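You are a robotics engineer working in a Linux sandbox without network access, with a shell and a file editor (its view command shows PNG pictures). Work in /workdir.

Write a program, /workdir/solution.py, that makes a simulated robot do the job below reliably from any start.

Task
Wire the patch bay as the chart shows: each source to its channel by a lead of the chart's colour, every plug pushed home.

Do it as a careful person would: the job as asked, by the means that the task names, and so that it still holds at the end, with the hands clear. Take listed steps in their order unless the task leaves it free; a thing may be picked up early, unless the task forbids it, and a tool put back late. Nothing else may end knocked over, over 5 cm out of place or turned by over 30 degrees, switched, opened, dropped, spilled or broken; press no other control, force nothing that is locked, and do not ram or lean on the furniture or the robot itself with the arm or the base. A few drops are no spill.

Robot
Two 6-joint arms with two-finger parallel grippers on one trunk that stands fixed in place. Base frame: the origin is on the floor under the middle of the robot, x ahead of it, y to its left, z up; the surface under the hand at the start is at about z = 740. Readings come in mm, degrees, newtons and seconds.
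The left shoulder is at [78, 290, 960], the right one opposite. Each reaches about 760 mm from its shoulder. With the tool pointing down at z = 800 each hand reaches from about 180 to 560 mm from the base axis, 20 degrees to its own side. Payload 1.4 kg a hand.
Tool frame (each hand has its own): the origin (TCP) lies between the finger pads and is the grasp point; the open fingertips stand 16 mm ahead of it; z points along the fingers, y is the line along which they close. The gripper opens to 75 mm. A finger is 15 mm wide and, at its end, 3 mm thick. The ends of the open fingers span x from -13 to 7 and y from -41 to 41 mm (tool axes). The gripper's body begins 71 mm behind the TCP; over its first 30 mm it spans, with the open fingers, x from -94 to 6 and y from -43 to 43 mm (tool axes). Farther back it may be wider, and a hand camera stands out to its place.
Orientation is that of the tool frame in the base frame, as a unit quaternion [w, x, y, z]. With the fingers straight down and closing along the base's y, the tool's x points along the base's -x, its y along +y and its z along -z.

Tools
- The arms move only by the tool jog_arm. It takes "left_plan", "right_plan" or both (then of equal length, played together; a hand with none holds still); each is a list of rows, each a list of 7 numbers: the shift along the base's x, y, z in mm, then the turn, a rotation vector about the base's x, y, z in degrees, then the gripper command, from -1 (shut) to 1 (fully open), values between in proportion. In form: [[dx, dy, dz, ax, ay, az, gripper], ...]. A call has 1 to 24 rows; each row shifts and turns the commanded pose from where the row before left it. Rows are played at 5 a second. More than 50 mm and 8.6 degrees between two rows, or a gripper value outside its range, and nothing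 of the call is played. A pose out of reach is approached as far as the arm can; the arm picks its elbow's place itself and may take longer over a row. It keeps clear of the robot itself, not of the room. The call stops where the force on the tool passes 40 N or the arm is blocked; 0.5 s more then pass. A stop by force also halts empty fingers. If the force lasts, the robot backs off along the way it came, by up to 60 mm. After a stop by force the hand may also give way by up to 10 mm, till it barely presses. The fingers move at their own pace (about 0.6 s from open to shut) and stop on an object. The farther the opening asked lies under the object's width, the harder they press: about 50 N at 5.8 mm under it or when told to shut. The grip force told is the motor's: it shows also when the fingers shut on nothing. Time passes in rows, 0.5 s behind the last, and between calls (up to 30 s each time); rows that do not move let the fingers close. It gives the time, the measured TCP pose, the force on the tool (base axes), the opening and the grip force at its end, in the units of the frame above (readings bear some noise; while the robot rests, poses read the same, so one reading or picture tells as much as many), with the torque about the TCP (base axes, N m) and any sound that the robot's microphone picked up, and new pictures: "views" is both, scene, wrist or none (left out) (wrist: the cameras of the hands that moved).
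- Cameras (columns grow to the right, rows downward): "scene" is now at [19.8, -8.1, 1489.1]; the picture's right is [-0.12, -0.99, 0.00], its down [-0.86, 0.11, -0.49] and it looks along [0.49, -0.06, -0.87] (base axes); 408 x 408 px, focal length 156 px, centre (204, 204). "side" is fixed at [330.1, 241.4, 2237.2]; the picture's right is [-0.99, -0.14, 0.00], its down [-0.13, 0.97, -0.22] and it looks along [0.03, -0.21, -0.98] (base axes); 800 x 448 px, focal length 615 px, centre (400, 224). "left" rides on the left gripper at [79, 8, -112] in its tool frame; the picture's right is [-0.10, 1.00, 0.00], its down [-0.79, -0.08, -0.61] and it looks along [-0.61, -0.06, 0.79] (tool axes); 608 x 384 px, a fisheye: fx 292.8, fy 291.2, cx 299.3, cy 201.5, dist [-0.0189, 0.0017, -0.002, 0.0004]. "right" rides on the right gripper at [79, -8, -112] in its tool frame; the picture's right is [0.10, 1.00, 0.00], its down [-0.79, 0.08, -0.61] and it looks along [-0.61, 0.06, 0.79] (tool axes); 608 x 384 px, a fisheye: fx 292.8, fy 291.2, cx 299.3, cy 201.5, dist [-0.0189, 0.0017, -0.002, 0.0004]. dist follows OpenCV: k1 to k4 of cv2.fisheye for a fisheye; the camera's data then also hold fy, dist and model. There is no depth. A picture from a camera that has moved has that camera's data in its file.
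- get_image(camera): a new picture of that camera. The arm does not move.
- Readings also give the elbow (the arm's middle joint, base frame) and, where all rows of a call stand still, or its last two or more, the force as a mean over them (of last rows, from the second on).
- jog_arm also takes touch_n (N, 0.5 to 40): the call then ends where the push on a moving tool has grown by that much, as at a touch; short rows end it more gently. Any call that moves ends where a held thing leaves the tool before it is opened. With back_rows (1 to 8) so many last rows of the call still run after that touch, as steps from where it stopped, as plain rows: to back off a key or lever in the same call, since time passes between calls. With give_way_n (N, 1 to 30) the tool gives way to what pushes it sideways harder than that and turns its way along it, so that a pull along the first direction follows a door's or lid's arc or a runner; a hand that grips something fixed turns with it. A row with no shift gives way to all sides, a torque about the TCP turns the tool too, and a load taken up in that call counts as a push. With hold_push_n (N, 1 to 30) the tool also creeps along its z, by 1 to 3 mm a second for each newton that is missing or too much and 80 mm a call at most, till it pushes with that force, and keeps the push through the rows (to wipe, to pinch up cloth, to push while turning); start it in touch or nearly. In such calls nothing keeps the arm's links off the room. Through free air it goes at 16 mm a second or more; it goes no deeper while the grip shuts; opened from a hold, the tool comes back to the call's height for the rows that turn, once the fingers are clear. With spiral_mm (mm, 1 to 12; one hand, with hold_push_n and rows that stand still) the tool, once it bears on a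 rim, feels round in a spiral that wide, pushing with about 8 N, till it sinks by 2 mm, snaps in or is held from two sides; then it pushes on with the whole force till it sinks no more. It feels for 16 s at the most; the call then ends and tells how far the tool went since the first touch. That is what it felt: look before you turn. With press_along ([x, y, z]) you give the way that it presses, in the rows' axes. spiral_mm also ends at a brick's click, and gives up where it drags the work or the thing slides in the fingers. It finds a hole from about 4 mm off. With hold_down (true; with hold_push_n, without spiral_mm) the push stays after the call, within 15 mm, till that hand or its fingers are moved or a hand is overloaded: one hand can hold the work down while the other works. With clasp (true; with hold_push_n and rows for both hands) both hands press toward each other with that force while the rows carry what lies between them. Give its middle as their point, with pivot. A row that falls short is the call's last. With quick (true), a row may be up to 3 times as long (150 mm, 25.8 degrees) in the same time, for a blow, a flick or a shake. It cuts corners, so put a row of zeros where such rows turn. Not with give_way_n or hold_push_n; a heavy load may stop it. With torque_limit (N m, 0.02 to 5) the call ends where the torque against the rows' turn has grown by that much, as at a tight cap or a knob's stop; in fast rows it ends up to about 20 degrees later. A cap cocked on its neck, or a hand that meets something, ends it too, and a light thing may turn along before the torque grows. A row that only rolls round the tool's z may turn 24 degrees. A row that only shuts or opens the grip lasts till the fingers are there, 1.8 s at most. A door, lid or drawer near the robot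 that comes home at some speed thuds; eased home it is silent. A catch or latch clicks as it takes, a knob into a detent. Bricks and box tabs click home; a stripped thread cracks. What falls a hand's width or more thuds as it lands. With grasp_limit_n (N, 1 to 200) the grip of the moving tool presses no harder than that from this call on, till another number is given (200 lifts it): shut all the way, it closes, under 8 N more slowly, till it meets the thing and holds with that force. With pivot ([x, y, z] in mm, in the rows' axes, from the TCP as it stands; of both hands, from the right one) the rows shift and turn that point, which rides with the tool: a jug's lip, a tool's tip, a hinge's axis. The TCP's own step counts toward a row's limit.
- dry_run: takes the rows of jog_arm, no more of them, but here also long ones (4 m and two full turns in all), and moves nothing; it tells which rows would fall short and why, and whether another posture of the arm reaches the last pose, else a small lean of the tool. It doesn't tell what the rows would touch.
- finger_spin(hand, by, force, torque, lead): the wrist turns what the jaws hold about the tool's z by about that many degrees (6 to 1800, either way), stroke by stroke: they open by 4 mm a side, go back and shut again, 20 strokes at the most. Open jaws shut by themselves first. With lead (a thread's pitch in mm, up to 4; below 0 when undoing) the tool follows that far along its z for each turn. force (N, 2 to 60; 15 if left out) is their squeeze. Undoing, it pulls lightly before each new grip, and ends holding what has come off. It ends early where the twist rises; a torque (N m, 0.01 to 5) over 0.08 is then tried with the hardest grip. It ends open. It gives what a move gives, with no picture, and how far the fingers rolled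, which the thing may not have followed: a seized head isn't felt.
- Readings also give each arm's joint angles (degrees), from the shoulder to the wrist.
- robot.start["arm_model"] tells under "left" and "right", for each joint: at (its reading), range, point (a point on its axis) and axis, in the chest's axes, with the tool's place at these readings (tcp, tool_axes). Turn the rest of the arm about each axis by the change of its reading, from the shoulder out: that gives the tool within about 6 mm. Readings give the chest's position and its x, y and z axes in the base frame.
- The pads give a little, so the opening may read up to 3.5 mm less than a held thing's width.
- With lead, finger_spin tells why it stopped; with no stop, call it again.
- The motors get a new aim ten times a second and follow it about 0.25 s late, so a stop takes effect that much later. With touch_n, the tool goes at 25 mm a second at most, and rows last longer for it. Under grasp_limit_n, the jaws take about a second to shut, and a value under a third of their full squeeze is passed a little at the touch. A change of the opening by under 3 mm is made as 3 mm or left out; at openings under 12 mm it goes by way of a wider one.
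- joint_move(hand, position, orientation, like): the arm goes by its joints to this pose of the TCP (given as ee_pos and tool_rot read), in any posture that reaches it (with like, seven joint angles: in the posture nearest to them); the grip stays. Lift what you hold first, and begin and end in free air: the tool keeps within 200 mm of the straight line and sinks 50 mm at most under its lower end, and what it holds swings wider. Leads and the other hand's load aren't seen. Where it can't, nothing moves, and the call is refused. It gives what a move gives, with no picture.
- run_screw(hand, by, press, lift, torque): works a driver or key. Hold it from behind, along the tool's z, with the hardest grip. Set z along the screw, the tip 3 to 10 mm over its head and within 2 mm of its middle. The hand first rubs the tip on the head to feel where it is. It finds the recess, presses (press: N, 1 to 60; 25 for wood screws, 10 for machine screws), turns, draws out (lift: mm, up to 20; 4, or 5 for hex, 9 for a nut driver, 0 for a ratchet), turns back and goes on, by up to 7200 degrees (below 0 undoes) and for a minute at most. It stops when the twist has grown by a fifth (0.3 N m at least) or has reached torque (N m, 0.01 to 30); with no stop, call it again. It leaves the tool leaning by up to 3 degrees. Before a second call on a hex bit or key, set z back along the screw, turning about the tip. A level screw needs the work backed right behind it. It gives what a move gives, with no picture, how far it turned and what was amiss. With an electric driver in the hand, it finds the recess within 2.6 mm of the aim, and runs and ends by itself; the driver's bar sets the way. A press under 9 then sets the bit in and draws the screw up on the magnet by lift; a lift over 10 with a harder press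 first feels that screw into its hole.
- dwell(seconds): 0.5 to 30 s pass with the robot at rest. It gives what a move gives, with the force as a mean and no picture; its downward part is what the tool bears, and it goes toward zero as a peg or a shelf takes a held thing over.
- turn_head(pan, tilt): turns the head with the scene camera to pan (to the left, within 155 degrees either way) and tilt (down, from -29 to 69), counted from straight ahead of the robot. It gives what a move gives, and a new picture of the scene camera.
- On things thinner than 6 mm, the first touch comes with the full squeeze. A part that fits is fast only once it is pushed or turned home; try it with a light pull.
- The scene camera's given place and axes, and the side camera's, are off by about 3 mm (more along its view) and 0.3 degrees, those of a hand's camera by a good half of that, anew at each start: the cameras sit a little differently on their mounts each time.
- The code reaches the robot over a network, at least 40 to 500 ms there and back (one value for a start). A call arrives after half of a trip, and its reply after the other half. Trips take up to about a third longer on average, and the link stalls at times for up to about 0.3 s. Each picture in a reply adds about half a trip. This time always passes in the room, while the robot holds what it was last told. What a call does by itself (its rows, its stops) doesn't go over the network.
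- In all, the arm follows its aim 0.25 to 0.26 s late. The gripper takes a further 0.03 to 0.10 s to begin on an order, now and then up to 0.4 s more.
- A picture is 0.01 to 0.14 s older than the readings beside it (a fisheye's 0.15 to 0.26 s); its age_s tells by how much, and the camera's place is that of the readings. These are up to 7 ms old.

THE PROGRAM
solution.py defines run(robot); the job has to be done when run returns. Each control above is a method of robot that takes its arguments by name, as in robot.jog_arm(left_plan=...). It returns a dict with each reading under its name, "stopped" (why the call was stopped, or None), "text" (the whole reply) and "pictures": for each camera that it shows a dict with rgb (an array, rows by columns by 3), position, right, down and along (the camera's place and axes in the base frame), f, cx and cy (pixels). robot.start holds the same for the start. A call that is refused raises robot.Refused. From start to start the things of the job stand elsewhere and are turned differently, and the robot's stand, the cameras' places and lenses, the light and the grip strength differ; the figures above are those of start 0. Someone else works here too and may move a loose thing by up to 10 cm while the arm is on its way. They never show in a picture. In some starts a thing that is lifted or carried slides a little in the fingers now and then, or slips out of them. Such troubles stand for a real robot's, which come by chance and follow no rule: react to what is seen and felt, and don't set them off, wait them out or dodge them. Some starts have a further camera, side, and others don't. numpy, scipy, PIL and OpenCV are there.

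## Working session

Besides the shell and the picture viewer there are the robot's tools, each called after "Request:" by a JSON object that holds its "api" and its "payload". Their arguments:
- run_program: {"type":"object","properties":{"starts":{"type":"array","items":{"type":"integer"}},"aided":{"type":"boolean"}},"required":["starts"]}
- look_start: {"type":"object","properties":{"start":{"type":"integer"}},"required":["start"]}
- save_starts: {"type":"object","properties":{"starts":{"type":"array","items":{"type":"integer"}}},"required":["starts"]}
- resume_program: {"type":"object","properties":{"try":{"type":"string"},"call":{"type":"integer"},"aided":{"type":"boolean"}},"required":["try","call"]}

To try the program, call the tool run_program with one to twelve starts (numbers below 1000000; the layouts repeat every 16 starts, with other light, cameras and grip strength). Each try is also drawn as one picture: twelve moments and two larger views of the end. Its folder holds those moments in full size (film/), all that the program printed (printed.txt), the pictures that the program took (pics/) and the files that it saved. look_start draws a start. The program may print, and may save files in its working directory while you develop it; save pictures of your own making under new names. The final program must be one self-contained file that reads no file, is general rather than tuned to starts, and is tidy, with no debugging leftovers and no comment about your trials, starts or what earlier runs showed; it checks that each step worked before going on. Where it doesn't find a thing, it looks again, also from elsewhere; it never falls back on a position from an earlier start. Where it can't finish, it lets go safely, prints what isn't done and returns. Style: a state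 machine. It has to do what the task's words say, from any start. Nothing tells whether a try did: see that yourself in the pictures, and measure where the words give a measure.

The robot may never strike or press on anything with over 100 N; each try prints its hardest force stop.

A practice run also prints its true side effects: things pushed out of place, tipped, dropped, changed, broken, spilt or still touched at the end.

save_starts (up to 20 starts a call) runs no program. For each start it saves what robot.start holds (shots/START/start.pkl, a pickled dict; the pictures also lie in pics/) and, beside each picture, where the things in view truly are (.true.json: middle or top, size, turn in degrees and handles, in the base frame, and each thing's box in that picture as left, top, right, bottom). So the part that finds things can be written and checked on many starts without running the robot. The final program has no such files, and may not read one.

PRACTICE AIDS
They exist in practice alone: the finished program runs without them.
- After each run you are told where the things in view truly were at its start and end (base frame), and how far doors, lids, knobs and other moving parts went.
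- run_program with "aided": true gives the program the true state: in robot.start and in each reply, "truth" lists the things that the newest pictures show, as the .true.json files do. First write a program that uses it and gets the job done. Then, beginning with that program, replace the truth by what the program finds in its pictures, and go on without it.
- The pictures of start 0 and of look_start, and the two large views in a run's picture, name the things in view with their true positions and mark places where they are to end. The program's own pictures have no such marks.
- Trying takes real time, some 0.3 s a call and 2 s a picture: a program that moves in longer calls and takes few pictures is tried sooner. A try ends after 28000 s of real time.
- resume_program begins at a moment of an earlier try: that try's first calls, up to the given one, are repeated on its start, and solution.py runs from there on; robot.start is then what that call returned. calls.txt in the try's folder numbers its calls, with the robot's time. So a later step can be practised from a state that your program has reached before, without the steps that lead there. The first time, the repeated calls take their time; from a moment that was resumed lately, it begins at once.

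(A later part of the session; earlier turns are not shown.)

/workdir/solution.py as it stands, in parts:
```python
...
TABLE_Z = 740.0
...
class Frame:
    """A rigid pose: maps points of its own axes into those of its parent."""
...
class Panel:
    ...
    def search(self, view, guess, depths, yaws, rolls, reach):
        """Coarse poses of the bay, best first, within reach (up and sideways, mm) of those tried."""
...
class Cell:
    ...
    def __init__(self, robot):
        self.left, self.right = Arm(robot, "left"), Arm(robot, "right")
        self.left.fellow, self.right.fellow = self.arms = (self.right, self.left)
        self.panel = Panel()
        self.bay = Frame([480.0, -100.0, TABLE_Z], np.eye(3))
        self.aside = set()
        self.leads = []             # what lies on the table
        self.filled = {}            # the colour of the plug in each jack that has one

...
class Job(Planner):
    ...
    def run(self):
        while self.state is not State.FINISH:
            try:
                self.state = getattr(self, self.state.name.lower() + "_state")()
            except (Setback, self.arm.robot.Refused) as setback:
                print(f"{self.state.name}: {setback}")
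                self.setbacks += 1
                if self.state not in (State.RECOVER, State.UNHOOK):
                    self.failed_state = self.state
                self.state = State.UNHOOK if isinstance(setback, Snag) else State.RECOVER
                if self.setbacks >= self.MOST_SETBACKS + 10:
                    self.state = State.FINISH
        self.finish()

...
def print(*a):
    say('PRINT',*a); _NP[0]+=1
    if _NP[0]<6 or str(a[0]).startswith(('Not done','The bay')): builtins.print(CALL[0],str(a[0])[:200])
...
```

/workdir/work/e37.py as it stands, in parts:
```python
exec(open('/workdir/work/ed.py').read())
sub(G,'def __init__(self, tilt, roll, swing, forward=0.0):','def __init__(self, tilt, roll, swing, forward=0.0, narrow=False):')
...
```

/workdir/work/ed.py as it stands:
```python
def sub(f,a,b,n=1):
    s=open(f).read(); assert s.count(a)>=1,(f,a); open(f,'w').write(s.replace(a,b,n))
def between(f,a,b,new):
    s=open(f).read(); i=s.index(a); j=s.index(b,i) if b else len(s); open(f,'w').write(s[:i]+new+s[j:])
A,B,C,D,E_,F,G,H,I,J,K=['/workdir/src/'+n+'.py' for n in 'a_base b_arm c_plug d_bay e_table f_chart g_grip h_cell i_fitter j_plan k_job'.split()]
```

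Request:
{"api": "run_program", "payload": {"starts": [1440,1442,1443,1444,1445,1446,1447,1448,1450,1451,1453,1454]}}

```text
start 1440: the program ran to its end; ended at 1928 s after 712 calls; force stops 0; side effects: none; picture: runs/036_start1440/film.png
truly, at the start (base frame, mm): red patch lead middle [504.0, 341.0, 743.0]; red patch plug middle [540.0, 241.0, 747.0], turned 129.0 degrees; red patch plug middle [501.0, 234.0, 747.0], turned 145.0 degrees; red patch lead middle [337.0, -376.0, 743.0]; red patch plug middle [333.0, -269.0, 747.0], turned 132.0 degrees; red patch plug middle [294.0, -278.0, 747.0], turned 159.0 degrees; red patch lead middle [636.0, -510.0, 743.0]; red patch plug middle [659.0, -406.0, 747.0], turned 117.0 degrees; red patch plug middle [620.0, -404.0, 747.0], turned 144.0 degrees; blue patch lead middle [337.0, 304.0, 743.0]; blue patch plug middle [335.0, 197.0, 747.0], turned 0.0 degrees; blue patch plug middle [296.0, 205.0, 747.0], turned 110.0 degrees; blue patch lead middle [541.0, -471.0, 743.0]; blue patch plug middle [562.0, -367.0, 747.0], turned 15.0 degrees; blue patch plug middle [522.0, -366.0, 747.0], turned 108.0 degrees; blue patch lead middle [392.0, -82.0, 743.0]
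truly, at the end (base frame, mm): red patch lead middle [386.0, 64.0, 777.0]; red patch plug middle [487.0, 89.0, 810.0], turned 92.0 degrees; red patch plug middle [488.0, 45.0, 774.0], turned 91.0 degrees; red patch lead middle [386.0, 37.0, 779.0]; red patch plug middle [489.0, 1.0, 810.0], turned -87.0 degrees; red patch plug middle [487.0, 89.0, 774.0], turned -88.0 degrees; red patch lead middle [387.0, -2.0, 779.0]; red patch plug middle [490.0, -43.0, 774.0], turned -87.0 degrees; red patch plug middle [488.0, 45.0, 810.0], turned -81.0 degrees; blue patch lead middle [398.0, -91.0, 780.0]; blue patch plug middle [492.0, -131.0, 774.0], turned 90.0 degrees; blue patch plug middle [490.0, -44.0, 810.0], turned -91.0 degrees; blue patch lead middle [399.0, -173.0, 780.0]; blue patch plug middle [492.0, -132.0, 810.0], turned 90.0 degrees; blue patch plug middle [493.0, -219.0, 774.0], turned 89.0 degrees; blue patch lead middle [406.0, -61.0, 767.0]
528 SEAT: the right arm: stopped in row 11 (right hand): the arm was blocked; the commanded pose is now the measured one
712 The bay is wired as the chart shows.

start 1442: the program ran to its end; ended at 2571 s after 808 calls; force stops 0; side effects: none; picture: runs/036_start1442/film.png
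truly, at the start (base frame, mm): red patch lead middle [484.0, 257.0, 746.0]; red patch plug middle [518.0, 157.0, 747.0], turned -157.0 degrees; red patch plug middle [483.0, 156.0, 748.0], turned -163.0 degrees; red patch lead middle [344.0, -415.0, 743.0]; red patch plug middle [332.0, -308.0, 747.0], turned 178.0 degrees; red patch plug middle [295.0, -323.0, 747.0], turned 30.0 degrees; red patch lead middle [675.0, -512.0, 743.0]; red patch plug middle [644.0, -409.0, 747.0], turned 147.0 degrees; red patch plug middle [608.0, -428.0, 747.0], turned 173.0 degrees; blue patch lead middle [327.0, 243.0, 743.0]; blue patch plug middle [340.0, 137.0, 747.0], turned 94.0 degrees; blue patch plug middle [300.0, 139.0, 747.0], turned 142.0 degrees; blue patch lead middle [512.0, -564.0, 743.0]; blue patch plug middle [534.0, -460.0, 747.0], turned 14.0 degrees; blue patch plug middle [494.0, -459.0, 747.0], turned 108.0 degrees; blue patch lead middle [310.0, -149.0, 743.0]
truly, at the end (base frame, mm): red patch lead middle [387.0, 27.0, 783.0]; red patch plug middle [489.0, 39.0, 810.0], turned 86.0 degrees; red patch plug middle [487.0, -4.0, 774.0], turned -93.0 degrees; red patch lead middle [387.0, -39.0, 770.0]; red patch plug middle [482.0, -92.0, 774.0], turned -93.0 degrees; red patch plug middle [487.0, -5.0, 810.0], turned -92.0 degrees; red patch lead middle [388.0, -6.0, 771.0]; red patch plug middle [485.0, -48.0, 810.0], turned 74.0 degrees; red patch plug middle [489.0, 39.0, 774.0], turned -93.0 degrees; blue patch lead middle [387.0, -90.0, 782.0]; blue patch plug middle [480.0, -136.0, 810.0], turned 88.0 degrees; blue patch plug middle [485.0, -49.0, 774.0], turned -94.0 degrees; blue patch lead middle [380.0, -215.0, 783.0]; blue patch plug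 middle [478.0, -181.0, 810.0], turned 85.0 degrees; blue patch plug middle [473.0, -268.0, 774.0], turned 84.0 degrees; blue patch lead middle [379.0, -128.0, 777.0]
791 CHECK: the bay's front doesn't show
808 The bay is wired as the chart shows.

start 1443: the program ran to its end; ended at 2260 s after 863 calls; force stops 0; side effects: none; picture: runs/036_start1443/film.png
truly, at the start (base frame, mm): red patch lead middle [514.0, 350.0, 743.0]; red patch plug middle [540.0, 247.0, 747.0], turned 50.0 degrees; red patch plug middle [500.0, 244.0, 747.0], turned 168.0 degrees; red patch lead middle [329.0, -291.0, 743.0]; red patch plug middle [369.0, -191.0, 747.0], turned 108.0 degrees; red patch plug middle [330.0, -184.0, 747.0], turned 135.0 degrees; red patch lead middle [625.0, -451.0, 743.0]; red patch plug middle [667.0, -353.0, 747.0], turned 106.0 degrees; red patch plug middle [628.0, -344.0, 747.0], turned 133.0 degrees; blue patch lead middle [385.0, 324.0, 743.0]; blue patch plug middle [382.0, 218.0, 747.0], turned -7.0 degrees; blue patch plug middle [343.0, 224.0, 747.0], turned 155.0 degrees; blue patch lead middle [542.0, -421.0, 743.0]; blue patch plug middle [553.0, -315.0, 747.0], turned 20.0 degrees; blue patch plug middle [514.0, -318.0, 747.0], turned 113.0 degrees; blue patch lead middle [334.0, -35.0, 743.0]
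truly, at the end (base frame, mm): red patch lead middle [389.0, 96.0, 784.0]; red patch plug middle [486.0, 137.0, 810.0], turned 92.0 degrees; red patch plug middle [487.0, 93.0, 774.0], turned 91.0 degrees; red patch lead middle [394.0, 48.0, 774.0]; red patch plug middle [487.0, 93.0, 810.0], turned 90.0 degrees; red patch plug middle [488.0, 5.0, 774.0], turned 91.0 degrees; red patch lead middle [391.0, 87.0, 778.0]; red patch plug middle [486.0, 137.0, 774.0], turned -88.0 degrees; red patch plug middle [487.0, 50.0, 810.0], turned 91.0 degrees; blue patch lead middle [401.0, -4.0, 770.0]; blue patch plug middle [489.0, -38.0, 810.0], turned 91.0 degrees; blue patch plug middle [487.0, 49.0, 774.0], turned 91.0 degrees; blue patch lead middle [396.0, -125.0, 781.0]; blue patch plug middle [490.0, -83.0, 810.0], turned 91.0 degrees; blue patch plug middle [491.0, -170.0, 774.0], turned 90.0 degrees; blue patch lead middle [398.0, -21.0, 765.0]
360 PICK: the red plug sits badly in the fingers
403 SEAT: the left arm: stopped in row 12 (left hand): the arm was blocked; the commanded pose is now the measured one
863 The bay is wired as the chart shows.

start 1444: the program ran to its end; ended at 2331 s after 854 calls; force stops 0; side effects: none; picture: runs/036_start1444/film.png
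truly, at the start (base frame, mm): red patch lead middle [423.0, 119.0, 743.0]; red patch plug middle [427.0, 12.0, 747.0], turned 67.0 degrees; red patch plug middle [387.0, 19.0, 747.0], turned 137.0 degrees; red patch lead middle [302.0, -432.0, 743.0]; red patch plug middle [322.0, -327.0, 747.0], turned 119.0 degrees; red patch plug middle [282.0, -327.0, 747.0], turned 145.0 degrees; red patch lead middle [574.0, -537.0, 743.0]; red patch plug middle [627.0, -444.0, 747.0], turned 104.0 degrees; red patch plug middle [590.0, -431.0, 747.0], turned 112.0 degrees; blue patch lead middle [320.0, 231.0, 743.0]; blue patch plug middle [360.0, 132.0, 747.0], turned 23.0 degrees; blue patch plug middle [321.0, 124.0, 747.0], turned 133.0 degrees; blue patch lead middle [518.0, -530.0, 743.0]; blue patch plug middle [545.0, -427.0, 747.0], turned 10.0 degrees; blue patch plug middle [506.0, -424.0, 747.0], turned 108.0 degrees; blue patch lead middle [407.0, -241.0, 743.0]
truly, at the end (base frame, mm): red patch lead middle [397.0, -55.0, 771.0]; red patch plug middle [495.0, -11.0, 810.0], turned 95.0 degrees; red patch plug middle [498.0, -99.0, 774.0], turned -90.0 degrees; red patch lead middle [396.0, -21.0, 771.0]; red patch plug middle [497.0, -55.0, 810.0], turned -81.0 degrees; red patch plug middle [493.0, 33.0, 774.0], turned -87.0 degrees; red patch lead middle [394.0, 9.0, 771.0]; red patch plug middle [495.0, -11.0, 774.0], turned 95.0 degrees; red patch plug middle [493.0, 33.0, 810.0], turned -86.0 degrees; blue patch lead middle [407.0, -147.0, 779.0]; blue patch plug middle [502.0, -187.0, 774.0], turned 91.0 degrees; blue patch plug middle [498.0, -99.0, 810.0], turned -94.0 degrees; blue patch lead middle [417.0, -215.0, 778.0]; blue patch plug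 middle [505.0, -275.0, 774.0], turned -87.0 degrees; blue patch plug middle [502.0, -187.0, 810.0], turned -88.0 degrees; blue patch lead middle [406.0, -120.0, 766.0]
704 SEAT: the right arm: stopped in row 17 (right hand): the arm was blocked; the commanded pose is now the measured one
854 The bay is wired as the chart shows.

start 1445: the program ran to its end; ended at 2276 s after 822 calls; force stops 1, the hardest at 40 N; side effects: none; picture: runs/036_start1445/film.png
truly, at the start (base frame, mm): red patch lead middle [510.0, 418.0, 743.0]; red patch plug middle [538.0, 315.0, 747.0], turned 124.0 degrees; red patch plug middle [498.0, 312.0, 747.0], turned 141.0 degrees; red patch lead middle [291.0, -333.0, 743.0]; red patch plug middle [333.0, -234.0, 747.0], turned 106.0 degrees; red patch plug middle [294.0, -226.0, 747.0], turned 133.0 degrees; red patch lead middle [663.0, -409.0, 743.0]; red patch plug middle [657.0, -302.0, 747.0], turned 133.0 degrees; red patch plug middle [618.0, -312.0, 747.0], turned 160.0 degrees; blue patch lead middle [343.0, 351.0, 743.0]; blue patch plug middle [356.0, 245.0, 747.0], turned 8.0 degrees; blue patch plug middle [316.0, 247.0, 747.0], turned 118.0 degrees; blue patch lead middle [539.0, -402.0, 743.0]; blue patch plug middle [560.0, -297.0, 747.0], turned 15.0 degrees; blue patch plug middle [520.0, -297.0, 747.0], turned 108.0 degrees; blue patch lead middle [395.0, -113.0, 743.0]
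truly, at the end (base frame, mm): red patch lead middle [362.0, 118.0, 786.0]; red patch plug middle [461.0, 92.0, 810.0], turned 96.0 degrees; red patch plug middle [453.0, 180.0, 774.0], turned 96.0 degrees; red patch lead middle [366.0, 80.0, 781.0]; red patch plug middle [457.0, 136.0, 810.0], turned 95.0 degrees; red patch plug middle [465.0, 48.0, 774.0], turned 95.0 degrees; red patch lead middle [359.0, 127.0, 779.0]; red patch plug middle [457.0, 136.0, 774.0], turned 95.0 degrees; red patch plug middle [453.0, 180.0, 810.0], turned 95.0 degrees; blue patch lead middle [368.0, 42.0, 791.0]; blue patch plug middle [470.0, 5.0, 810.0], turned 96.0 degrees; blue patch plug middle [461.0, 92.0, 774.0], turned -84.0 degrees; blue patch lead middle [384.0, -84.0, 783.0]; blue patch plug middle [474.0, -39.0, 810.0], turned 95.0 degrees; blue patch plug middle [482.0, -126.0, 774.0], turned -82.0 degrees; blue patch lead middle [376.0, 17.0, 768.0]
419 SEAT: the right arm: stopped in row 8 (right hand): the force on the tool passed its limit at 40 N (the readings are from after the stop); the commanded pose is now the measured one
451 PICK: the yellow plug sits badly in the fingers
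822 The bay is wired as the chart shows.

start 1446: the program ran to its end; ended at 2447 s after 869 calls; force stops 1, the hardest at 40 N; side effects: none; picture: runs/036_start1446/film.png
truly, at the start (base frame, mm): red patch lead middle [575.0, 193.0, 743.0]; red patch plug middle [595.0, 88.0, 747.0], turned 130.0 degrees; red patch plug middle [555.0, 88.0, 747.0], turned 128.0 degrees; red patch lead middle [440.0, -463.0, 743.0]; red patch plug middle [433.0, -354.0, 747.0], turned 34.0 degrees; red patch plug middle [395.0, -368.0, 747.0], turned -175.0 degrees; red patch lead middle [634.0, -578.0, 745.0]; red patch plug middle [704.0, -497.0, 747.0], turned 148.0 degrees; red patch plug middle [684.0, -486.0, 747.0], turned 142.0 degrees; blue patch lead middle [381.0, 142.0, 743.0]; blue patch plug middle [412.0, 40.0, 747.0], turned 18.0 degrees; blue patch plug middle [372.0, 35.0, 747.0], turned 128.0 degrees; blue patch lead middle [578.0, -607.0, 745.0]; blue patch plug middle [593.0, -505.0, 747.0], turned 5.0 degrees; blue patch plug middle [559.0, -499.0, 747.0], turned 1.0 degrees; blue patch lead middle [457.0, -175.0, 743.0]
truly, at the end (base frame, mm): red patch lead middle [400.0, -69.0, 776.0]; red patch plug middle [494.0, -27.0, 810.0], turned 105.0 degrees; red patch plug middle [503.0, -70.0, 774.0], turned 102.0 degrees; red patch lead middle [413.0, -130.0, 779.0]; red patch plug middle [522.0, -156.0, 774.0], turned -78.0 degrees; red patch plug middle [503.0, -70.0, 810.0], turned -77.0 degrees; red patch lead middle [409.0, -94.0, 775.0]; red patch plug middle [494.0, -27.0, 774.0], turned 102.0 degrees; red patch plug middle [512.0, -113.0, 810.0], turned 101.0 degrees; blue patch lead middle [436.0, -184.0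, 778.0]; blue patch plug middle [513.0, -113.0, 774.0], turned -81.0 degrees; blue patch plug middle [531.0, -199.0, 810.0], turned -78.0 degrees; blue patch lead middle [457.0, -300.0, 780.0]; blue patch plug middle [540.0, -242.0, 810.0], turned 101.0 degrees; blue patch plug middle [558.0, -328.0, 774.0], turned 3.0 degrees; blue patch lead middle [436.0, -221.0, 769.0]
287 SEAT: the right arm: stopped in row 12 (right hand): the force on the tool passed its limit at 40 N (the readings are from after the stop); the commanded pose is now the measured one
317 SHOVE: the left arm: stopped in row 14 (right hand): the held thing left the tool; the commanded pose is now the measured one
325 RECOVER: the right arm: stopped in row 3 (right hand): the held thing left the tool; the commanded pose is now the measured one
386 PICK: the fingers didn't close on the plug alone
869 The bay is wired as the chart shows.

start 1447: the program ran to its end; ended at 2871 s after 923 calls; force stops 1, the hardest at 40 N; side effects: none; picture: runs/036_start1447/film.png
truly, at the start (base frame, mm): red patch lead middle [544.0, 391.0, 744.0]; red patch plug middle [551.0, 282.0, 747.0], turned 53.0 degrees; red patch plug middle [518.0, 291.0, 747.0], turned -122.0 degrees; red patch lead middle [339.0, -335.0, 743.0]; red patch plug middle [374.0, -233.0, 747.0], turned 111.0 degrees; red patch plug middle [334.0, -227.0, 747.0], turned 137.0 degrees; red patch lead middle [673.0, -410.0, 743.0]; red patch plug middle [604.0, -328.0, 747.0], turned 174.0 degrees; blue patch lead middle [268.0, 282.0, 743.0]; blue patch plug middle [333.0, 196.0, 747.0], turned -156.0 degrees; blue patch plug middle [297.0, 179.0, 747.0], turned -156.0 degrees; blue patch lead middle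 [535.0, -459.0, 743.0]; blue patch plug middle [554.0, -354.0, 747.0], turned 16.0 degrees; blue patch plug middle [514.0, -355.0, 747.0], turned 109.0 degrees; blue patch lead middle [347.0, -53.0, 743.0]; blue patch plug middle [390.0, 44.0, 747.0], turned 2.0 degrees
truly, at the end (base frame, mm): red patch lead middle [380.0, 105.0, 781.0]; red patch plug middle [477.0, 137.0, 810.0], turned 85.0 degrees; red patch plug middle [474.0, 93.0, 774.0], turned -95.0 degrees; red patch lead middle [380.0, 61.0, 781.0]; red patch plug middle [474.0, 93.0, 810.0], turned 86.0 degrees; red patch plug middle [467.0, 5.0, 774.0], turned 86.0 degrees; red patch lead middle [379.0, 94.0, 780.0]; red patch plug middle [477.0, 137.0, 774.0], turned -94.0 degrees; red patch plug middle [471.0, 49.0, 810.0], turned -97.0 degrees; blue patch lead middle [371.0, 12.0, 790.0]; blue patch plug middle [464.0, -39.0, 810.0], turned 86.0 degrees; blue patch plug middle [471.0, 49.0, 774.0], turned -93.0 degrees; blue patch lead middle [362.0, -116.0, 784.0]; blue patch plug middle [460.0, -83.0, 810.0], turned 84.0 degrees; blue patch plug middle [453.0, -170.0, 774.0], turned -93.0 degrees; blue patch lead middle [373.0, -12.0, 767.0]
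457 PICK: the fingers didn't close on the plug alone
473 PICK: the fingers didn't close on the plug alone
530 PICK: the fingers didn't close on the plug alone
553 SHIFT: the left arm: stopped in row 5 (left hand): the force on the tool passed its limit at 40 N (the readings are from after the stop); the commanded pose is now the measured one
923 The bay is wired as the chart shows.

start 1448: the program ran to its end; ended at 2473 s after 770 calls; force stops 2, the hardest at 40 N; side effects: none; picture: runs/036_start1448/film.png
truly, at the start (base frame, mm): red patch lead middle [482.0, 315.0, 743.0]; red patch plug middle [495.0, 209.0, 747.0], turned 116.0 degrees; red patch plug middle [455.0, 212.0, 747.0], turned 132.0 degrees; red patch lead middle [272.0, -364.0, 743.0]; red patch plug middle [329.0, -273.0, 747.0], turned 98.0 degrees; red patch plug middle [292.0, -259.0, 747.0], turned 124.0 degrees; red patch lead middle [560.0, -495.0, 743.0]; red patch plug middle [614.0, -402.0, 747.0], turned 100.0 degrees; red patch plug middle [577.0, -389.0, 747.0], turned 126.0 degrees; blue patch lead middle [271.0, 193.0, 743.0]; blue patch plug middle [307.0, 92.0, 747.0], turned 21.0 degrees; blue patch plug middle [267.0, 86.0, 747.0], turned 131.0 degrees; blue patch lead middle [477.0, -487.0, 743.0]; blue patch plug middle [505.0, -384.0, 747.0], turned 11.0 degrees; blue patch plug middle [465.0, -381.0, 747.0], turned 104.0 degrees; blue patch lead middle [371.0, -68.0, 743.0]
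truly, at the end (base frame, mm): red patch lead middle [343.0, 61.0, 777.0]; red patch plug middle [444.0, 85.0, 810.0], turned 92.0 degrees; red patch plug middle [445.0, 41.0, 774.0], turned 91.0 degrees; red patch lead middle [343.0, 34.0, 778.0]; red patch plug middle [445.0, -3.0, 810.0], turned -88.0 degrees; red patch plug middle [444.0, 85.0, 774.0], turned -89.0 degrees; red patch lead middle [344.0, -7.0, 776.0]; red patch plug middle [445.0, -47.0, 774.0], turned 91.0 degrees; red patch plug middle [444.0, 41.0, 810.0], turned -87.0 degrees; blue patch lead middle [348.0, -49.0, 785.0]; blue patch plug middle [446.0, -91.0, 810.0], turned 94.0 degrees; blue patch plug middle [445.0, -3.0, 774.0], turned -90.0 degrees; blue patch lead middle [352.0, -176.0, 783.0]; blue patch plug middle [446.0, -135.0, 810.0], turned 89.0 degrees; blue patch plug middle [447.0, -223.0, 774.0], turned -89.0 degrees; blue patch lead middle [350.0, -80.0, 767.0]
186 SEAT: the right arm: stopped in row 8 (right hand): the force on the tool passed its limit at 40 N (the readings are from after the stop); the commanded pose is now the measured one
253 PICK: the left arm: stopped in row 2 (left hand): the force on the tool passed its limit at 40 N (the readings are from after the stop); the commanded pose is now the measured one
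770 The bay is wired as the chart shows.

start 1450: the program ran to its end; ended at 2426 s after 874 calls; force stops 1, the hardest at 40 N; side effects: none; picture: runs/036_start1450/film.png
truly, at the start (base frame, mm): red patch lead middle [524.0, 401.0, 747.0]; red patch plug middle [567.0, 307.0, 747.0], turned -151.0 degrees; red patch plug middle [528.0, 299.0, 748.0], turned -163.0 degrees; red patch lead middle [445.0, -248.0, 743.0]; red patch plug middle [452.0, -141.0, 747.0], turned 126.0 degrees; red patch plug middle [413.0, -146.0, 747.0], turned 132.0 degrees; red patch lead middle [663.0, -417.0, 743.0]; red patch plug middle [677.0, -310.0, 747.0], turned 23.0 degrees; red patch plug middle [645.0, -313.0, 747.0], turned 7.0 degrees; blue patch lead middle [379.0, 346.0, 745.0]; blue patch plug middle [384.0, 240.0, 747.0], turned 174.0 degrees; blue patch plug middle [353.0, 242.0, 747.0], turned 175.0 degrees; blue patch lead middle [575.0, -373.0, 743.0]; blue patch plug middle [595.0, -268.0, 747.0], turned 12.0 degrees; blue patch plug middle [555.0, -268.0, 747.0], turned 110.0 degrees; blue patch lead middle [399.0, -20.0, 743.0]
truly, at the end (base frame, mm): red patch lead middle [398.0, 151.0, 787.0]; red patch plug middle [498.0, 180.0, 810.0], turned 88.0 degrees; red patch plug middle [502.0, 136.0, 774.0], turned -85.0 degrees; red patch lead middle [411.0, 83.0, 776.0]; red patch plug middle [502.0, 136.0, 810.0], turned 93.0 degrees; red patch plug middle [509.0, 48.0, 774.0], turned 95.0 degrees; red patch lead middle [414.0, 115.0, 777.0]; red patch plug middle [498.0, 180.0, 774.0], turned -84.0 degrees; red patch plug middle [505.0, 92.0, 810.0], turned -84.0 degrees; blue patch lead middle [412.0, 40.0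, 788.0]; blue patch plug middle [513.0, 5.0, 810.0], turned 96.0 degrees; blue patch plug middle [505.0, 92.0, 774.0], turned -85.0 degrees; blue patch lead middle [426.0, -90.0, 783.0]; blue patch plug middle [517.0, -39.0, 810.0], turned 94.0 degrees; blue patch plug middle [524.0, -127.0, 774.0], turned -84.0 degrees; blue patch lead middle [419.0, 16.0, 767.0]
114 SEAT: the right arm: stopped in row 15 (right hand): the force on the tool passed its limit at 40 N (the readings are from after the stop); the commanded pose is now the measured one
456 SEAT: the right arm: stopped in row 11 (right hand): the arm was blocked; the commanded pose is now the measured one
490 PICK: the red plug isn't where it was
655 SEAT: the right arm: stopped in row 17 (right hand): the arm was blocked; the commanded pose is now the measured one
770 PICK: the yellow plug sits badly in the fingers
874 The bay is wired as the chart shows.

start 1451: the program ran to its end; ended at 2477 s after 887 calls; force stops 0; side effects: none; picture: runs/036_start1451/film.png
truly, at the start (base frame, mm): red patch lead middle [541.0, 205.0, 743.0]; red patch plug middle [551.0, 99.0, 747.0], turned 115.0 degrees; red patch plug middle [511.0, 102.0, 747.0], turned 131.0 degrees; red patch lead middle [293.0, -464.0, 743.0]; red patch plug middle [354.0, -376.0, 747.0], turned 95.0 degrees; red patch plug middle [317.0, -360.0, 747.0], turned 121.0 degrees; red patch lead middle [681.0, -596.0, 743.0]; red patch plug middle [686.0, -489.0, 747.0], turned 127.0 degrees; red patch plug middle [647.0, -494.0, 747.0], turned 154.0 degrees; blue patch lead middle [382.0, 93.0, 747.0]; blue patch plug middle [384.0, -15.0, 747.0], turned 169.0 degrees; blue patch plug middle [345.0,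 -8.0, 747.0], turned 169.0 degrees; blue patch lead middle [549.0, -599.0, 743.0]; blue patch plug middle [566.0, -493.0, 747.0], turned 17.0 degrees; blue patch plug middle [526.0, -494.0, 747.0], turned 111.0 degrees; blue patch lead middle [395.0, -231.0, 743.0]
truly, at the end (base frame, mm): red patch lead middle [365.0, -36.0, 776.0]; red patch plug middle [467.0, -16.0, 810.0], turned 90.0 degrees; red patch plug middle [466.0, -60.0, 774.0], turned 89.0 degrees; red patch lead middle [364.0, -63.0, 777.0]; red patch plug middle [465.0, -104.0, 810.0], turned -89.0 degrees; red patch plug middle [467.0, -16.0, 774.0], turned -91.0 degrees; red patch lead middle [374.0, -111.0, 775.0]; red patch plug middle [466.0, -60.0, 810.0], turned -90.0 degrees; red patch plug middle [464.0, -148.0, 774.0], turned -91.0 degrees; blue patch lead middle [370.0, -275.0, 769.0]; blue patch plug middle [460.0, -324.0, 774.0], turned 88.0 degrees; blue patch plug middle [462.0, -236.0, 810.0], turned 93.0 degrees; blue patch lead middle [368.0, -134.0, 795.0]; blue patch plug middle [465.0, -104.0, 774.0], turned 90.0 degrees; blue patch plug middle [463.0, -192.0, 810.0], turned -92.0 degrees; blue patch lead middle [373.0, -165.0, 769.0]
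216 SEAT: the right arm: stopped in row 17 (right hand): the arm was blocked; the commanded pose is now the measured one
396 PICK: the red plug isn't where it was
887 The bay is wired as the chart shows.

start 1453: the program ran to its end; ended at 2423 s after 926 calls; force stops 0; side effects: none; picture: runs/036_start1453/film.png
truly, at the start (base frame, mm): red patch lead middle [540.0, 349.0, 743.0]; red patch plug middle [544.0, 242.0, 747.0], turned 111.0 degrees; red patch plug middle [504.0, 249.0, 747.0], turned 127.0 degrees; red patch lead middle [375.0, -298.0, 743.0]; red patch plug middle [372.0, -191.0, 747.0], turned 93.0 degrees; red patch plug middle [333.0, -199.0, 747.0], turned -171.0 degrees; red patch lead middle [666.0, -450.0, 743.0]; red patch plug middle [694.0, -347.0, 747.0], turned 115.0 degrees; red patch plug middle [654.0, -344.0, 747.0], turned 141.0 degrees; blue patch lead middle [315.0, 366.0, 744.0]; blue patch plug middle [333.0, 261.0, 747.0], turned -85.0 degrees; blue patch plug middle [293.0, 262.0, 747.0], turned 146.0 degrees; blue patch lead middle [560.0, -457.0, 743.0]; blue patch plug middle [569.0, -350.0, 747.0], turned 21.0 degrees; blue patch plug middle [529.0, -355.0, 747.0], turned 115.0 degrees; blue patch lead middle [308.0, -139.0, 743.0]
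truly, at the end (base frame, mm): red patch lead middle [375.0, 101.0, 772.0]; red patch plug middle [459.0, 58.0, 810.0], turned 86.0 degrees; red patch plug middle [468.0, 146.0, 774.0], turned 85.0 degrees; red patch lead middle [361.0, 66.0, 774.0]; red patch plug middle [464.0, 102.0, 810.0], turned 85.0 degrees; red patch plug middle [455.0, 14.0, 774.0], turned 84.0 degrees; red patch lead middle [366.0, 137.0, 774.0]; red patch plug middle [464.0, 102.0, 774.0], turned -96.0 degrees; red patch plug middle [468.0, 146.0, 810.0], turned -93.0 degrees; blue patch lead middle [361.0, 12.0, 785.0]; blue patch plug middle [450.0, -29.0, 810.0], turned 85.0 degrees; blue patch plug middle [459.0, 58.0, 774.0], turned 84.0 degrees; blue patch lead middle [356.0, -90.0, 777.0]; blue patch plug middle [436.0, -160.0, 774.0], turned 58.0 degrees; blue patch plug middle [445.0, -73.0, 810.0], turned -96.0 degrees; blue patch lead middle [356.0, -8.0, 767.0]
241 PICK: the blue plug sits badly in the fingers
463 PICK: the fingers didn't close on the plug alone
488 PICK: only another red plug shows
548 PICK: the fingers didn't close on the plug alone
816 PICK: the fingers didn't close on the plug alone
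926 The bay is wired as the chart shows.

start 1454: the program ran to its end; ended at 2508 s after 876 calls; force stops 1, the hardest at 40 N; side effects: none; picture: runs/036_start1454/film.png
truly, at the start (base frame, mm): red patch lead middle [521.0, 255.0, 743.0]; red patch plug middle [537.0, 150.0, 747.0], turned 117.0 degrees; red patch plug middle [497.0, 151.0, 747.0], turned 134.0 degrees; red patch lead middle [356.0, -462.0, 743.0]; red patch plug middle [358.0, -355.0, 747.0], turned 133.0 degrees; red patch plug middle [319.0, -362.0, 747.0], turned 141.0 degrees; red patch lead middle [670.0, -539.0, 743.0]; red patch plug middle [654.0, -433.0, 747.0], turned 138.0 degrees; red patch plug middle [617.0, -446.0, 747.0], turned 165.0 degrees; blue patch lead middle [281.0, 154.0, 743.0]; blue patch plug middle [342.0, 66.0, 747.0], turned 36.0 degrees; blue patch plug middle [306.0, 50.0, 747.0], turned 172.0 degrees; blue patch lead middle [508.0, -577.0, 745.0]; blue patch plug middle [555.0, -487.0, 747.0], turned 160.0 degrees; blue patch plug middle [526.0, -468.0, 747.0], turned -15.0 degrees; blue patch lead middle [400.0, -312.0, 743.0]
truly, at the end (base frame, mm): red patch lead middle [382.0, 20.0, 777.0]; red patch plug middle [483.0, 42.0, 810.0], turned 89.0 degrees; red patch plug middle [483.0, -2.0, 774.0], turned 90.0 degrees; red patch lead middle [383.0, -46.0, 774.0]; red patch plug middle [483.0, -90.0, 774.0], turned -90.0 degrees; red patch plug middle [483.0, -2.0, 810.0], turned -87.0 degrees; red patch lead middle [383.0, -8.0, 774.0]; red patch plug middle [483.0, -46.0, 810.0], turned 84.0 degrees; red patch plug middle [483.0, 42.0, 774.0], turned -89.0 degrees; blue patch lead middle [384.0, -132.0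, 771.0]; blue patch plug middle [483.0, -90.0, 810.0], turned 93.0 degrees; blue patch plug middle [484.0, -178.0, 774.0], turned 90.0 degrees; blue patch lead middle [384.0, -97.0, 777.0]; blue patch plug middle [483.0, -46.0, 774.0], turned -90.0 degrees; blue patch plug middle [484.0, -134.0, 810.0], turned 90.0 degrees; blue patch lead middle [383.0, -219.0, 775.0]
184 SHOVE: the left arm: stopped in row 20 (right hand): the held thing left the tool; the commanded pose is now the measured one
404 SEAT: the right arm: stopped in row 17 (right hand): the arm was blocked; the commanded pose is now the measured one
520 SEAT: the right arm: stopped in row 12 (right hand): the force on the tool passed its limit at 40 N (the readings are from after the stop); the commanded pose is now the measured one
876 The bay is wired as the chart shows.
```

```bash
cd /workdir; awk -F'[[ ]' '$2>=247 && $2<=254' runs/036_start1448/out.txt | grep -v "LEADS\|STATE" | cut -c1-190; echo;  awk -F'[[ ]' '$2>=536 && $2<=558' runs/036_start1447/out.txt | grep -v "LEADS\|STATE" | cut -c1-190; echo; awk -F'[[ ]' '$2>=561 && $2<=564' runs/034_start1127/out.txt | grep -v "LEADS\|STATE" | cut -c1-190;  awk -F'[[ ]' '$2>=517 && $2<=520' runs/034_start1128/out.txt | grep -v "LEADS\|STATE" | cut -c1-190
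```

```text
[247 825s]   r step_aside/travel/move/follow [ 301.8 -483.2 1007.1] [-15.9  15.1   0.3] lag [-0.   0.4 -1.   1.3 -0.6 -0.9] F [-2.6, 3.1, -2.6] w 21.1   
[248 831s]   l pick_state/travel/move/follow [264.3 110.6 797.9] [-80.8  41.   -0.4] lag [-0.1  0.7  0.5 -0.8 -1.1 -0.7] F [-0.06, 0.14, 2.34] w 28.0 PIC  
[249 834s]   l pick_state/pick/shut_at/settle [252.4 114.2 766.6] [-77.4  41.   -1.1] lag [-0.2  0.6  0.6 -1.3  1.  -0.7] F [-1.7, -1.0, 3.1] w 28.0   
[250 836s]   l pick_state/pick/shut_at/settle [255.8 110.9 770.9] [-77.8  42.1   0.3] lag [-0.3  0.9  0.3 -1.   0.8 -0.7] F [-0.1, -1.1, 3.3] w 28.0   
[251 838s]   l pick/shut_at/move/follow [253.4 113.9 757. ] [-77.5  42.3  -0.9] lag [ 0.5  2.5 -0.2 -2.5  0.  -0.6] F [-4.3, 7.9, 19.7] w 28.0   
[252 840s]   l pick_state/pick/shut_at/press [255.8 112.1 758.5] [-79.5  43.    0.7] lag [ 0.4  1.3  0.5 -0.   1.4  0.4] F [-3.7, 6.2, 15.3] w 28.0   
[253 842s]   l pick_state/pick/shut_at/grip [256.9 112.8 758.3] [-78.4  42.8   0.4] lag [0.6 1.4 0.6 0.1 1.5 0.5] F [-2.32, 4.38, 11.66] w 12.2 PIC stopped in row 2 (left hand): the force on
[253 842s] PRINT PICK: the left arm: stopped in row 2 (left hand): the force on the tool passed its limit at 40 N (the readings are from after the stop); the commanded pose is now the measur
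[254 844s]   l recover_state/relax [256.9 112.8 758.3] [-78.4  42.8   0.4] lag [ 0. -0.  0. -0.  0.  0.] F [-0.24, 1.78, 3.31] w 12.2   

[536 1699s]   l pick_state/travel/move/follow [443.9 309.1 908.3] [-59.2  35.1   0.1] lag [ 0.3  1.3 -0.9  1.  -1.5 -1.4] F [-3.5, -0.7, -0.1] w 31.9   
[537 1703s]   l pick_state/travel/move/follow [625.9 309.9 806.6] [-60.1  35.2   1.6] lag [ 0.3  0.9  1.7 -1.2  0.6  0.8] F [-0.16, 0.43, 1.86] w 31.9 PIC  
[538 1706s]   l pick_state/pick/shut_at/settle [632.1 331.3 779.5] [-59.9  35.3   1.9] lag [-0.2  0.9  2.1 -1.8  0.8 -0.1] F [-0.3, -0.2, 1.9] w 31.9   
[539 1709s]   l pick_state/pick/shut_at/settle [623.9 327.1 770.8] [-59.   35.   -0.4] lag [-0.3  1.3  1.1 -1.3  0.9 -0.6] F [-3.1, -0.5, 1.7] w 31.9   
[540 1710s]   l pick/shut_at/move/follow [624.6 328.8 757.7] [-59.   34.8  -0.3] lag [-0.3  1.3  1.6 -2.   0.8 -0.8] F [-7.8, -2.3, 4.0] w 31.9   
[541 1712s]   l pick_state/pick/shut_at/press [626.1 332.4 756.4] [-61.   33.8   1.5] lag [ 0.3  1.8  1.9 -1.1 -0.6  0.7] F [-9.3, -1.0, 4.0] w 31.9   
[542 1714s]   l pick_state/pick/shut_at/grip [627.5 332.4 756.2] [-61.1  33.8   1.8] lag [ 0.2  1.8  1.9 -0.7 -0.6  0.7] F [-3.45, 0.12, 4.32] w 12.5 PIC  
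[542 1714s] BOTTOM [-0.8  0.4  0.4] pitch 9.5 yaw 0.1 q 0.82 slid -1.3
[543 1716s]   l pick_state/pick/follow/feel_way [629.7 329.8 765.6] [-60.9  34.3   1.8] lag [ 0.5 -1.  -0.6  0.8 -1.1  0.8] F [-2.3, 0.8, -2.7] w 12.5   
[544 1718s]   l pick_state/pick/follow/feel_way [627.7 318.6 796.3] [-59.4  34.9  -1. ] lag [ 0.6 -2.  -0.4  0.3 -0.9  0.9] F [0.11, 0.39, -3.08] w 12.5 PIC  
[544 1718s] PICKED yellow [631.9 317.5 747.3] -69 (35, 0, 10.0) w 12.5 [3.2 0.4 0.6] pitch 5.5 yaw -0.9 q 0.78 bite 6.4
[545 1723s]   l carry/move/follow/feel_way [622.5 324.  832.3] [-56.1  36.1  -2. ] lag [-0.1 -1.8  0.9  0.2 -0.9  1.4] F [7.0, 0.9, 0.7] w 12.5   
[546 1725s]   l carry/move/follow/feel_way [613.5 330.2 895.3] [-50.9  38.3  -2.3] lag [ 0.  -0.7  0.2  0.1 -0.8  1.1] F [6.1, 0.5, 1.6] w 12.5   
[547 1726s]   l carry/move/follow/feel_way [609.  340.2 948. ] [-43.6  42.4  -0.7] lag [ 0.  -1.7  2.4 -2.8  1.2  2.1] F [8.0, 2.2, 2.6] w 12.5   
[548 1728s]   l carry/move/follow/feel_way [ 596.4  348.4 1004.9] [-32.1  48.1   0.1] lag [-0.3 -0.7  0.9 -1.6  1.   1.9] F [5.4, 2.2, 3.4] w 12.5   
[549 1732s]   l shift_state/carry/move/follow [ 433.5  384.7 1106.6] [13.  53.7  0.1] lag [-0.1 -1.3  0.8 -2.1  0.7  0.8] F [3.5, 0.9, 3.0] w 12.5   
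[550 1736s]   l shift_state/carry/move/follow [ 433.2  385.1 1106. ] [13.  54.7  0.1] lag [-0.1 -1.3  0.9 -1.2  0.8  0.8] F [3.68, -0.17, 2.82] w 12.5   
[551 1740s]   l shift_state/lay/move/follow [369.7 279.8 958.5] [ 4.1 43.7  0.1] lag [ 1.3  0.7  0.4 -0.9  1.6  1.4] F [-0.7, 1.1, 1.4] w 12.5   
[552 1744s]   l shift_state/lay/move/follow [359.  165.  798.7] [-3.1 35.7  0.5] lag [ 0.8  0.9  0.7 -1.3  1.   1.2] F [0.6, 0.8, 2.5] w 12.5   
[553 1746s]   l shift_state/put_down/move/follow [357.  166.1 758.3] [-1.5 35.7  0.3] lag [ 0.7  3.1  0.7 -4.4  0.8  1. ] F [0.6, 0.1, 1.9] w 12.5  stopped in row 5 (left hand): the force on
[553 1746s] PRINT SHIFT: the left arm: stopped in row 5 (left hand): the force on the tool passed its limit at 40 N (the readings are from after the stop); the commanded pose is now the meas
[554 1748s]   l recover_state/relax [356.9 166.2 758.4] [-1.5 35.6  0.3] lag [-0.  0.  0. -0. -0.  0.] F [0.43, -0.12, 1.3] w 12.5   
[555 1749s]   l recover_state/relax [357.  166.1 758.4] [-1.5 35.7  0.3] lag [0. 0. 0. 0. 0. 0.] F [0.5, -0.4, 1.3] w 12.5   
[556 1752s]   l drop_gently/put_down/move/follow [326.4 170.3 757.5] [ 1.  36.2  1.8] lag [-0.1  2.8  0.6 -3.6 -0.1  0.7] F [-6.6, 2.4, 18.9] w 12.5   
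[557 1753s]   l recover_state/drop_gently/put_down/let_go [330.2 168.2 759.2] [ 1.5 37.   0.8] lag [0.1 0.1 0.  0.2 0.  0.2] F [-1.0, 0.3, 3.9] w 12.5   
[558 1755s]   l drop_gently/put_down/let_go/grip [328.1 173.5 758.9] [ 1.6 36.8  2.9] lag [-0.1  0.2  0.2 -0.6 -0.9  0.3] F [-0.93, 0.95, 4.0] w 25.3   

[561 1659s]   r pick_state/pick/shut_at/settle [ 317.5 -346.3  767.2] [-68.7  41.6  -0.8] lag [ 0.1  0.3  1.1 -1.  -0.8  0.6] F [0.6, -0.4, 2.5] w 28.1   
[562 1661s]   r pick/shut_at/move/follow [ 314.5 -344.4  754.6] [-68.3  41.7  -1.1] lag [-0.3  1.6  1.  -3.4  0.2  0.5] F [-2.8, 4.2, 12.0] w 28.1   
[563 1662s]   r pick_state/pick/shut_at/press [ 316.3 -346.   755.8] [-70.   42.9   0.2] lag [-0.3  0.6  1.2 -0.4 -1.  -0.4] F [0.0, 3.4, 9.0] w 28.1   
[564 1663s]   r pick_state/pick/shut_at/grip [ 314.7 -345.6  754.9] [-68.9  42.6  -0.5] lag [-0.4  0.7  0.9 -0.4 -1.3 -0.2] F [0.0, 2.98, 8.99] w 16.6 PIC stopped in row 1 (right hand): the 
[564 1663s] PRINT PICK: the right arm: stopped in row 1 (right hand): the force on the tool passed its limit at 40 N (the readings are from after the stop); the commanded pose is now the mea
[517 1371s]   r pick_state/pick/shut_at/settle [ 367.5 -358.1  769. ] [-53.9  41.4  -0.5] lag [-0.4  0.8  1.  -1.6  0.9  0.3] F [0.0, 0.3, 2.2] w 28.1   
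[518 1372s]   r pick/shut_at/move/follow [ 364.6 -360.2  755.2] [-53.5  41.9  -1. ] lag [-0.3  1.6  0.9 -3.2 -1.3 -0.7] F [-3.6, 2.2, 10.1] w 27.7   
[519 1373s]   r pick_state/pick/shut_at/press [ 364.9 -359.8  755.4] [-53.1  42.2  -1. ] lag [ 0.1  1.2  1.  -0.2 -1.6 -0.4] F [-2.0, 0.8, 6.3] w 28.1   
[520 1374s]   r pick_state/pick/shut_at/grip [ 367.4 -356.5  754.4] [-51.7  41.9  -0.4] lag [ 0.   1.1  0.8  0.8 -1.1 -0.6] F [-0.91, 0.12, 5.32] w 12.2 PIC stopped in row 2 (right hand): th
[520 1374s] PRINT PICK: the right arm: stopped in row 2 (right hand): the force on the tool passed its limit at 40 N (the readings are from after the stop); the commanded pose is now the mea
```

```bash
cd /workdir && cat > /tmp/e.py <<'E'
exec(open('/workdir/work/ed.py').read())
sub(H,"        self.bay = Frame([480.0, -100.0, TABLE_Z], np.eye(3))\n","        self.bay = Frame([480.0, -100.0, TABLE_Z], np.eye(3))       # till it is found, only a place to keep clear of\n")
sub(K,"            except (Setback, self.arm.robot.Refused) as setback:\n                print(f\"{self.state","            except (Setback, self.arm.robot.Refused, np.linalg.LinAlgError) as setback:\n                print(f\"{self.state")
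E
python3 /tmp/e.py; cat src/[a-y]_*.py > solution.py; python3 - <<'E'
import ast,re,collections,tokenize,io
s=open('/workdir/solution.py').read(); t=ast.parse(s)
words=collections.Counter(tok.string for tok in tokenize.generate_tokens(io.StringIO(s).readline) if tok.type==tokenize.NAME)
words.update(re.findall(r'\w+',' '.join(re.findall(r'f"[^"]*"',s))))
defs=set()
for n in ast.walk(t):
    if isinstance(n,(ast.FunctionDef,ast.ClassDef)): defs.add(n.name)
    if isinstance(n,ast.Name) and isinstance(n.ctx,ast.Store): defs.add(n.id)
    if isinstance(n,ast.Attribute) and isinstance(n.ctx,ast.Store): defs.add(n.attr)
    if isinstance(n,ast.alias): defs.add((n.asname or n.name))
print('once:',[d for d in defs if words[d]<2 and not d.endswith('_state')])
loads={n.attr for n in ast.walk(t) if isinstance(n,ast.Attribute) and isinstance(n.ctx,ast.Load)}
print('stored only:',{n.attr for n in ast.walk(t) if isinstance(n,ast.Attribute) and isinstance(n.ctx,ast.Store)}-loads)
for f in ast.walk(t):
    if isinstance(f,ast.FunctionDef):
        st={n.id for n in ast.walk(f) if isinstance(n,ast.Name) and isinstance(n.ctx,ast.Store)}|{a.arg for a in f.args.args}
        ld={n.id for n in ast.walk(f) if isinstance(n,ast.Name) and isinstance(n.ctx,ast.Load)}
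        if st-ld-{'_'}: print(f.name,st-ld-{'_'})
L=s.split('\n'); print(len(L),'lines; over 130:',sum(len(l)>130 for l in L),'max',max(map(len,L)))
print([l.strip()[:100] for l in L if re.search(r'open\(|pickle|truth|debug|TODO|trial|imwrite|layout \d|start \d',l)])
print([ (i+1,len(l)) for i,l in enumerate(L) if len(l)>130])
E
```

```text
once: ['__matmul__', 'rays', '__call__']
stored only: set()
put_down {'self'}
2543 lines; over 130: 6 max 142
['def score(trials):', 'uv, normal, weight = plug_edges(view, *pose(trials), 6)', 'return np.sum(weight * strength, -1) / weight.sum(-1) - 0.003 * np.sum((trials / spread) ** 2, -1)']
[(380, 131), (473, 133), (567, 133), (1936, 133), (2014, 142), (2089, 140)]
```

```bash
cd /workdir && awk 'length>130 {print FILENAME": "$0}' src/*.py | sed 's/^src\///'
```

```text
b_arm.py:         return least_squares(miss, self.joints, bounds=(np.minimum(low, self.joints - 0.1), np.maximum(high, self.joints + 0.1))).x
b_arm.py:                 reply = self.robot.joint_move(hand=self.hand, position=pose.origin.tolist(), like=np.insert(self.aim, 2, 0).tolist(),
b_arm.py:         self.lags[(sense > 0).astype(int), np.arange(6)] = sense * np.clip(sense * (self.aim - self.reading), 0, 2.5 * self.FRICTION)
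j_plan.py:                 found.append(stance._replace(cost=stance.cost + self.CRAMPED_COST * cramped + 1.5 * self.failed_stances[stance[1:]]))
j_plan.py:             picks = {arm: self.brink(half.plug_points) + np.mean([self.plugging_hold(arm, each).cost for each in lying]) for arm in self.arms}
j_plan.py:                 yield self.LAYING_COST + abs(bow[0]) * bow[1] ** 2 / 500 + (abs(bow[0]) > 150) + risk, Lead(lead.colour, [plug, last], cord)
```

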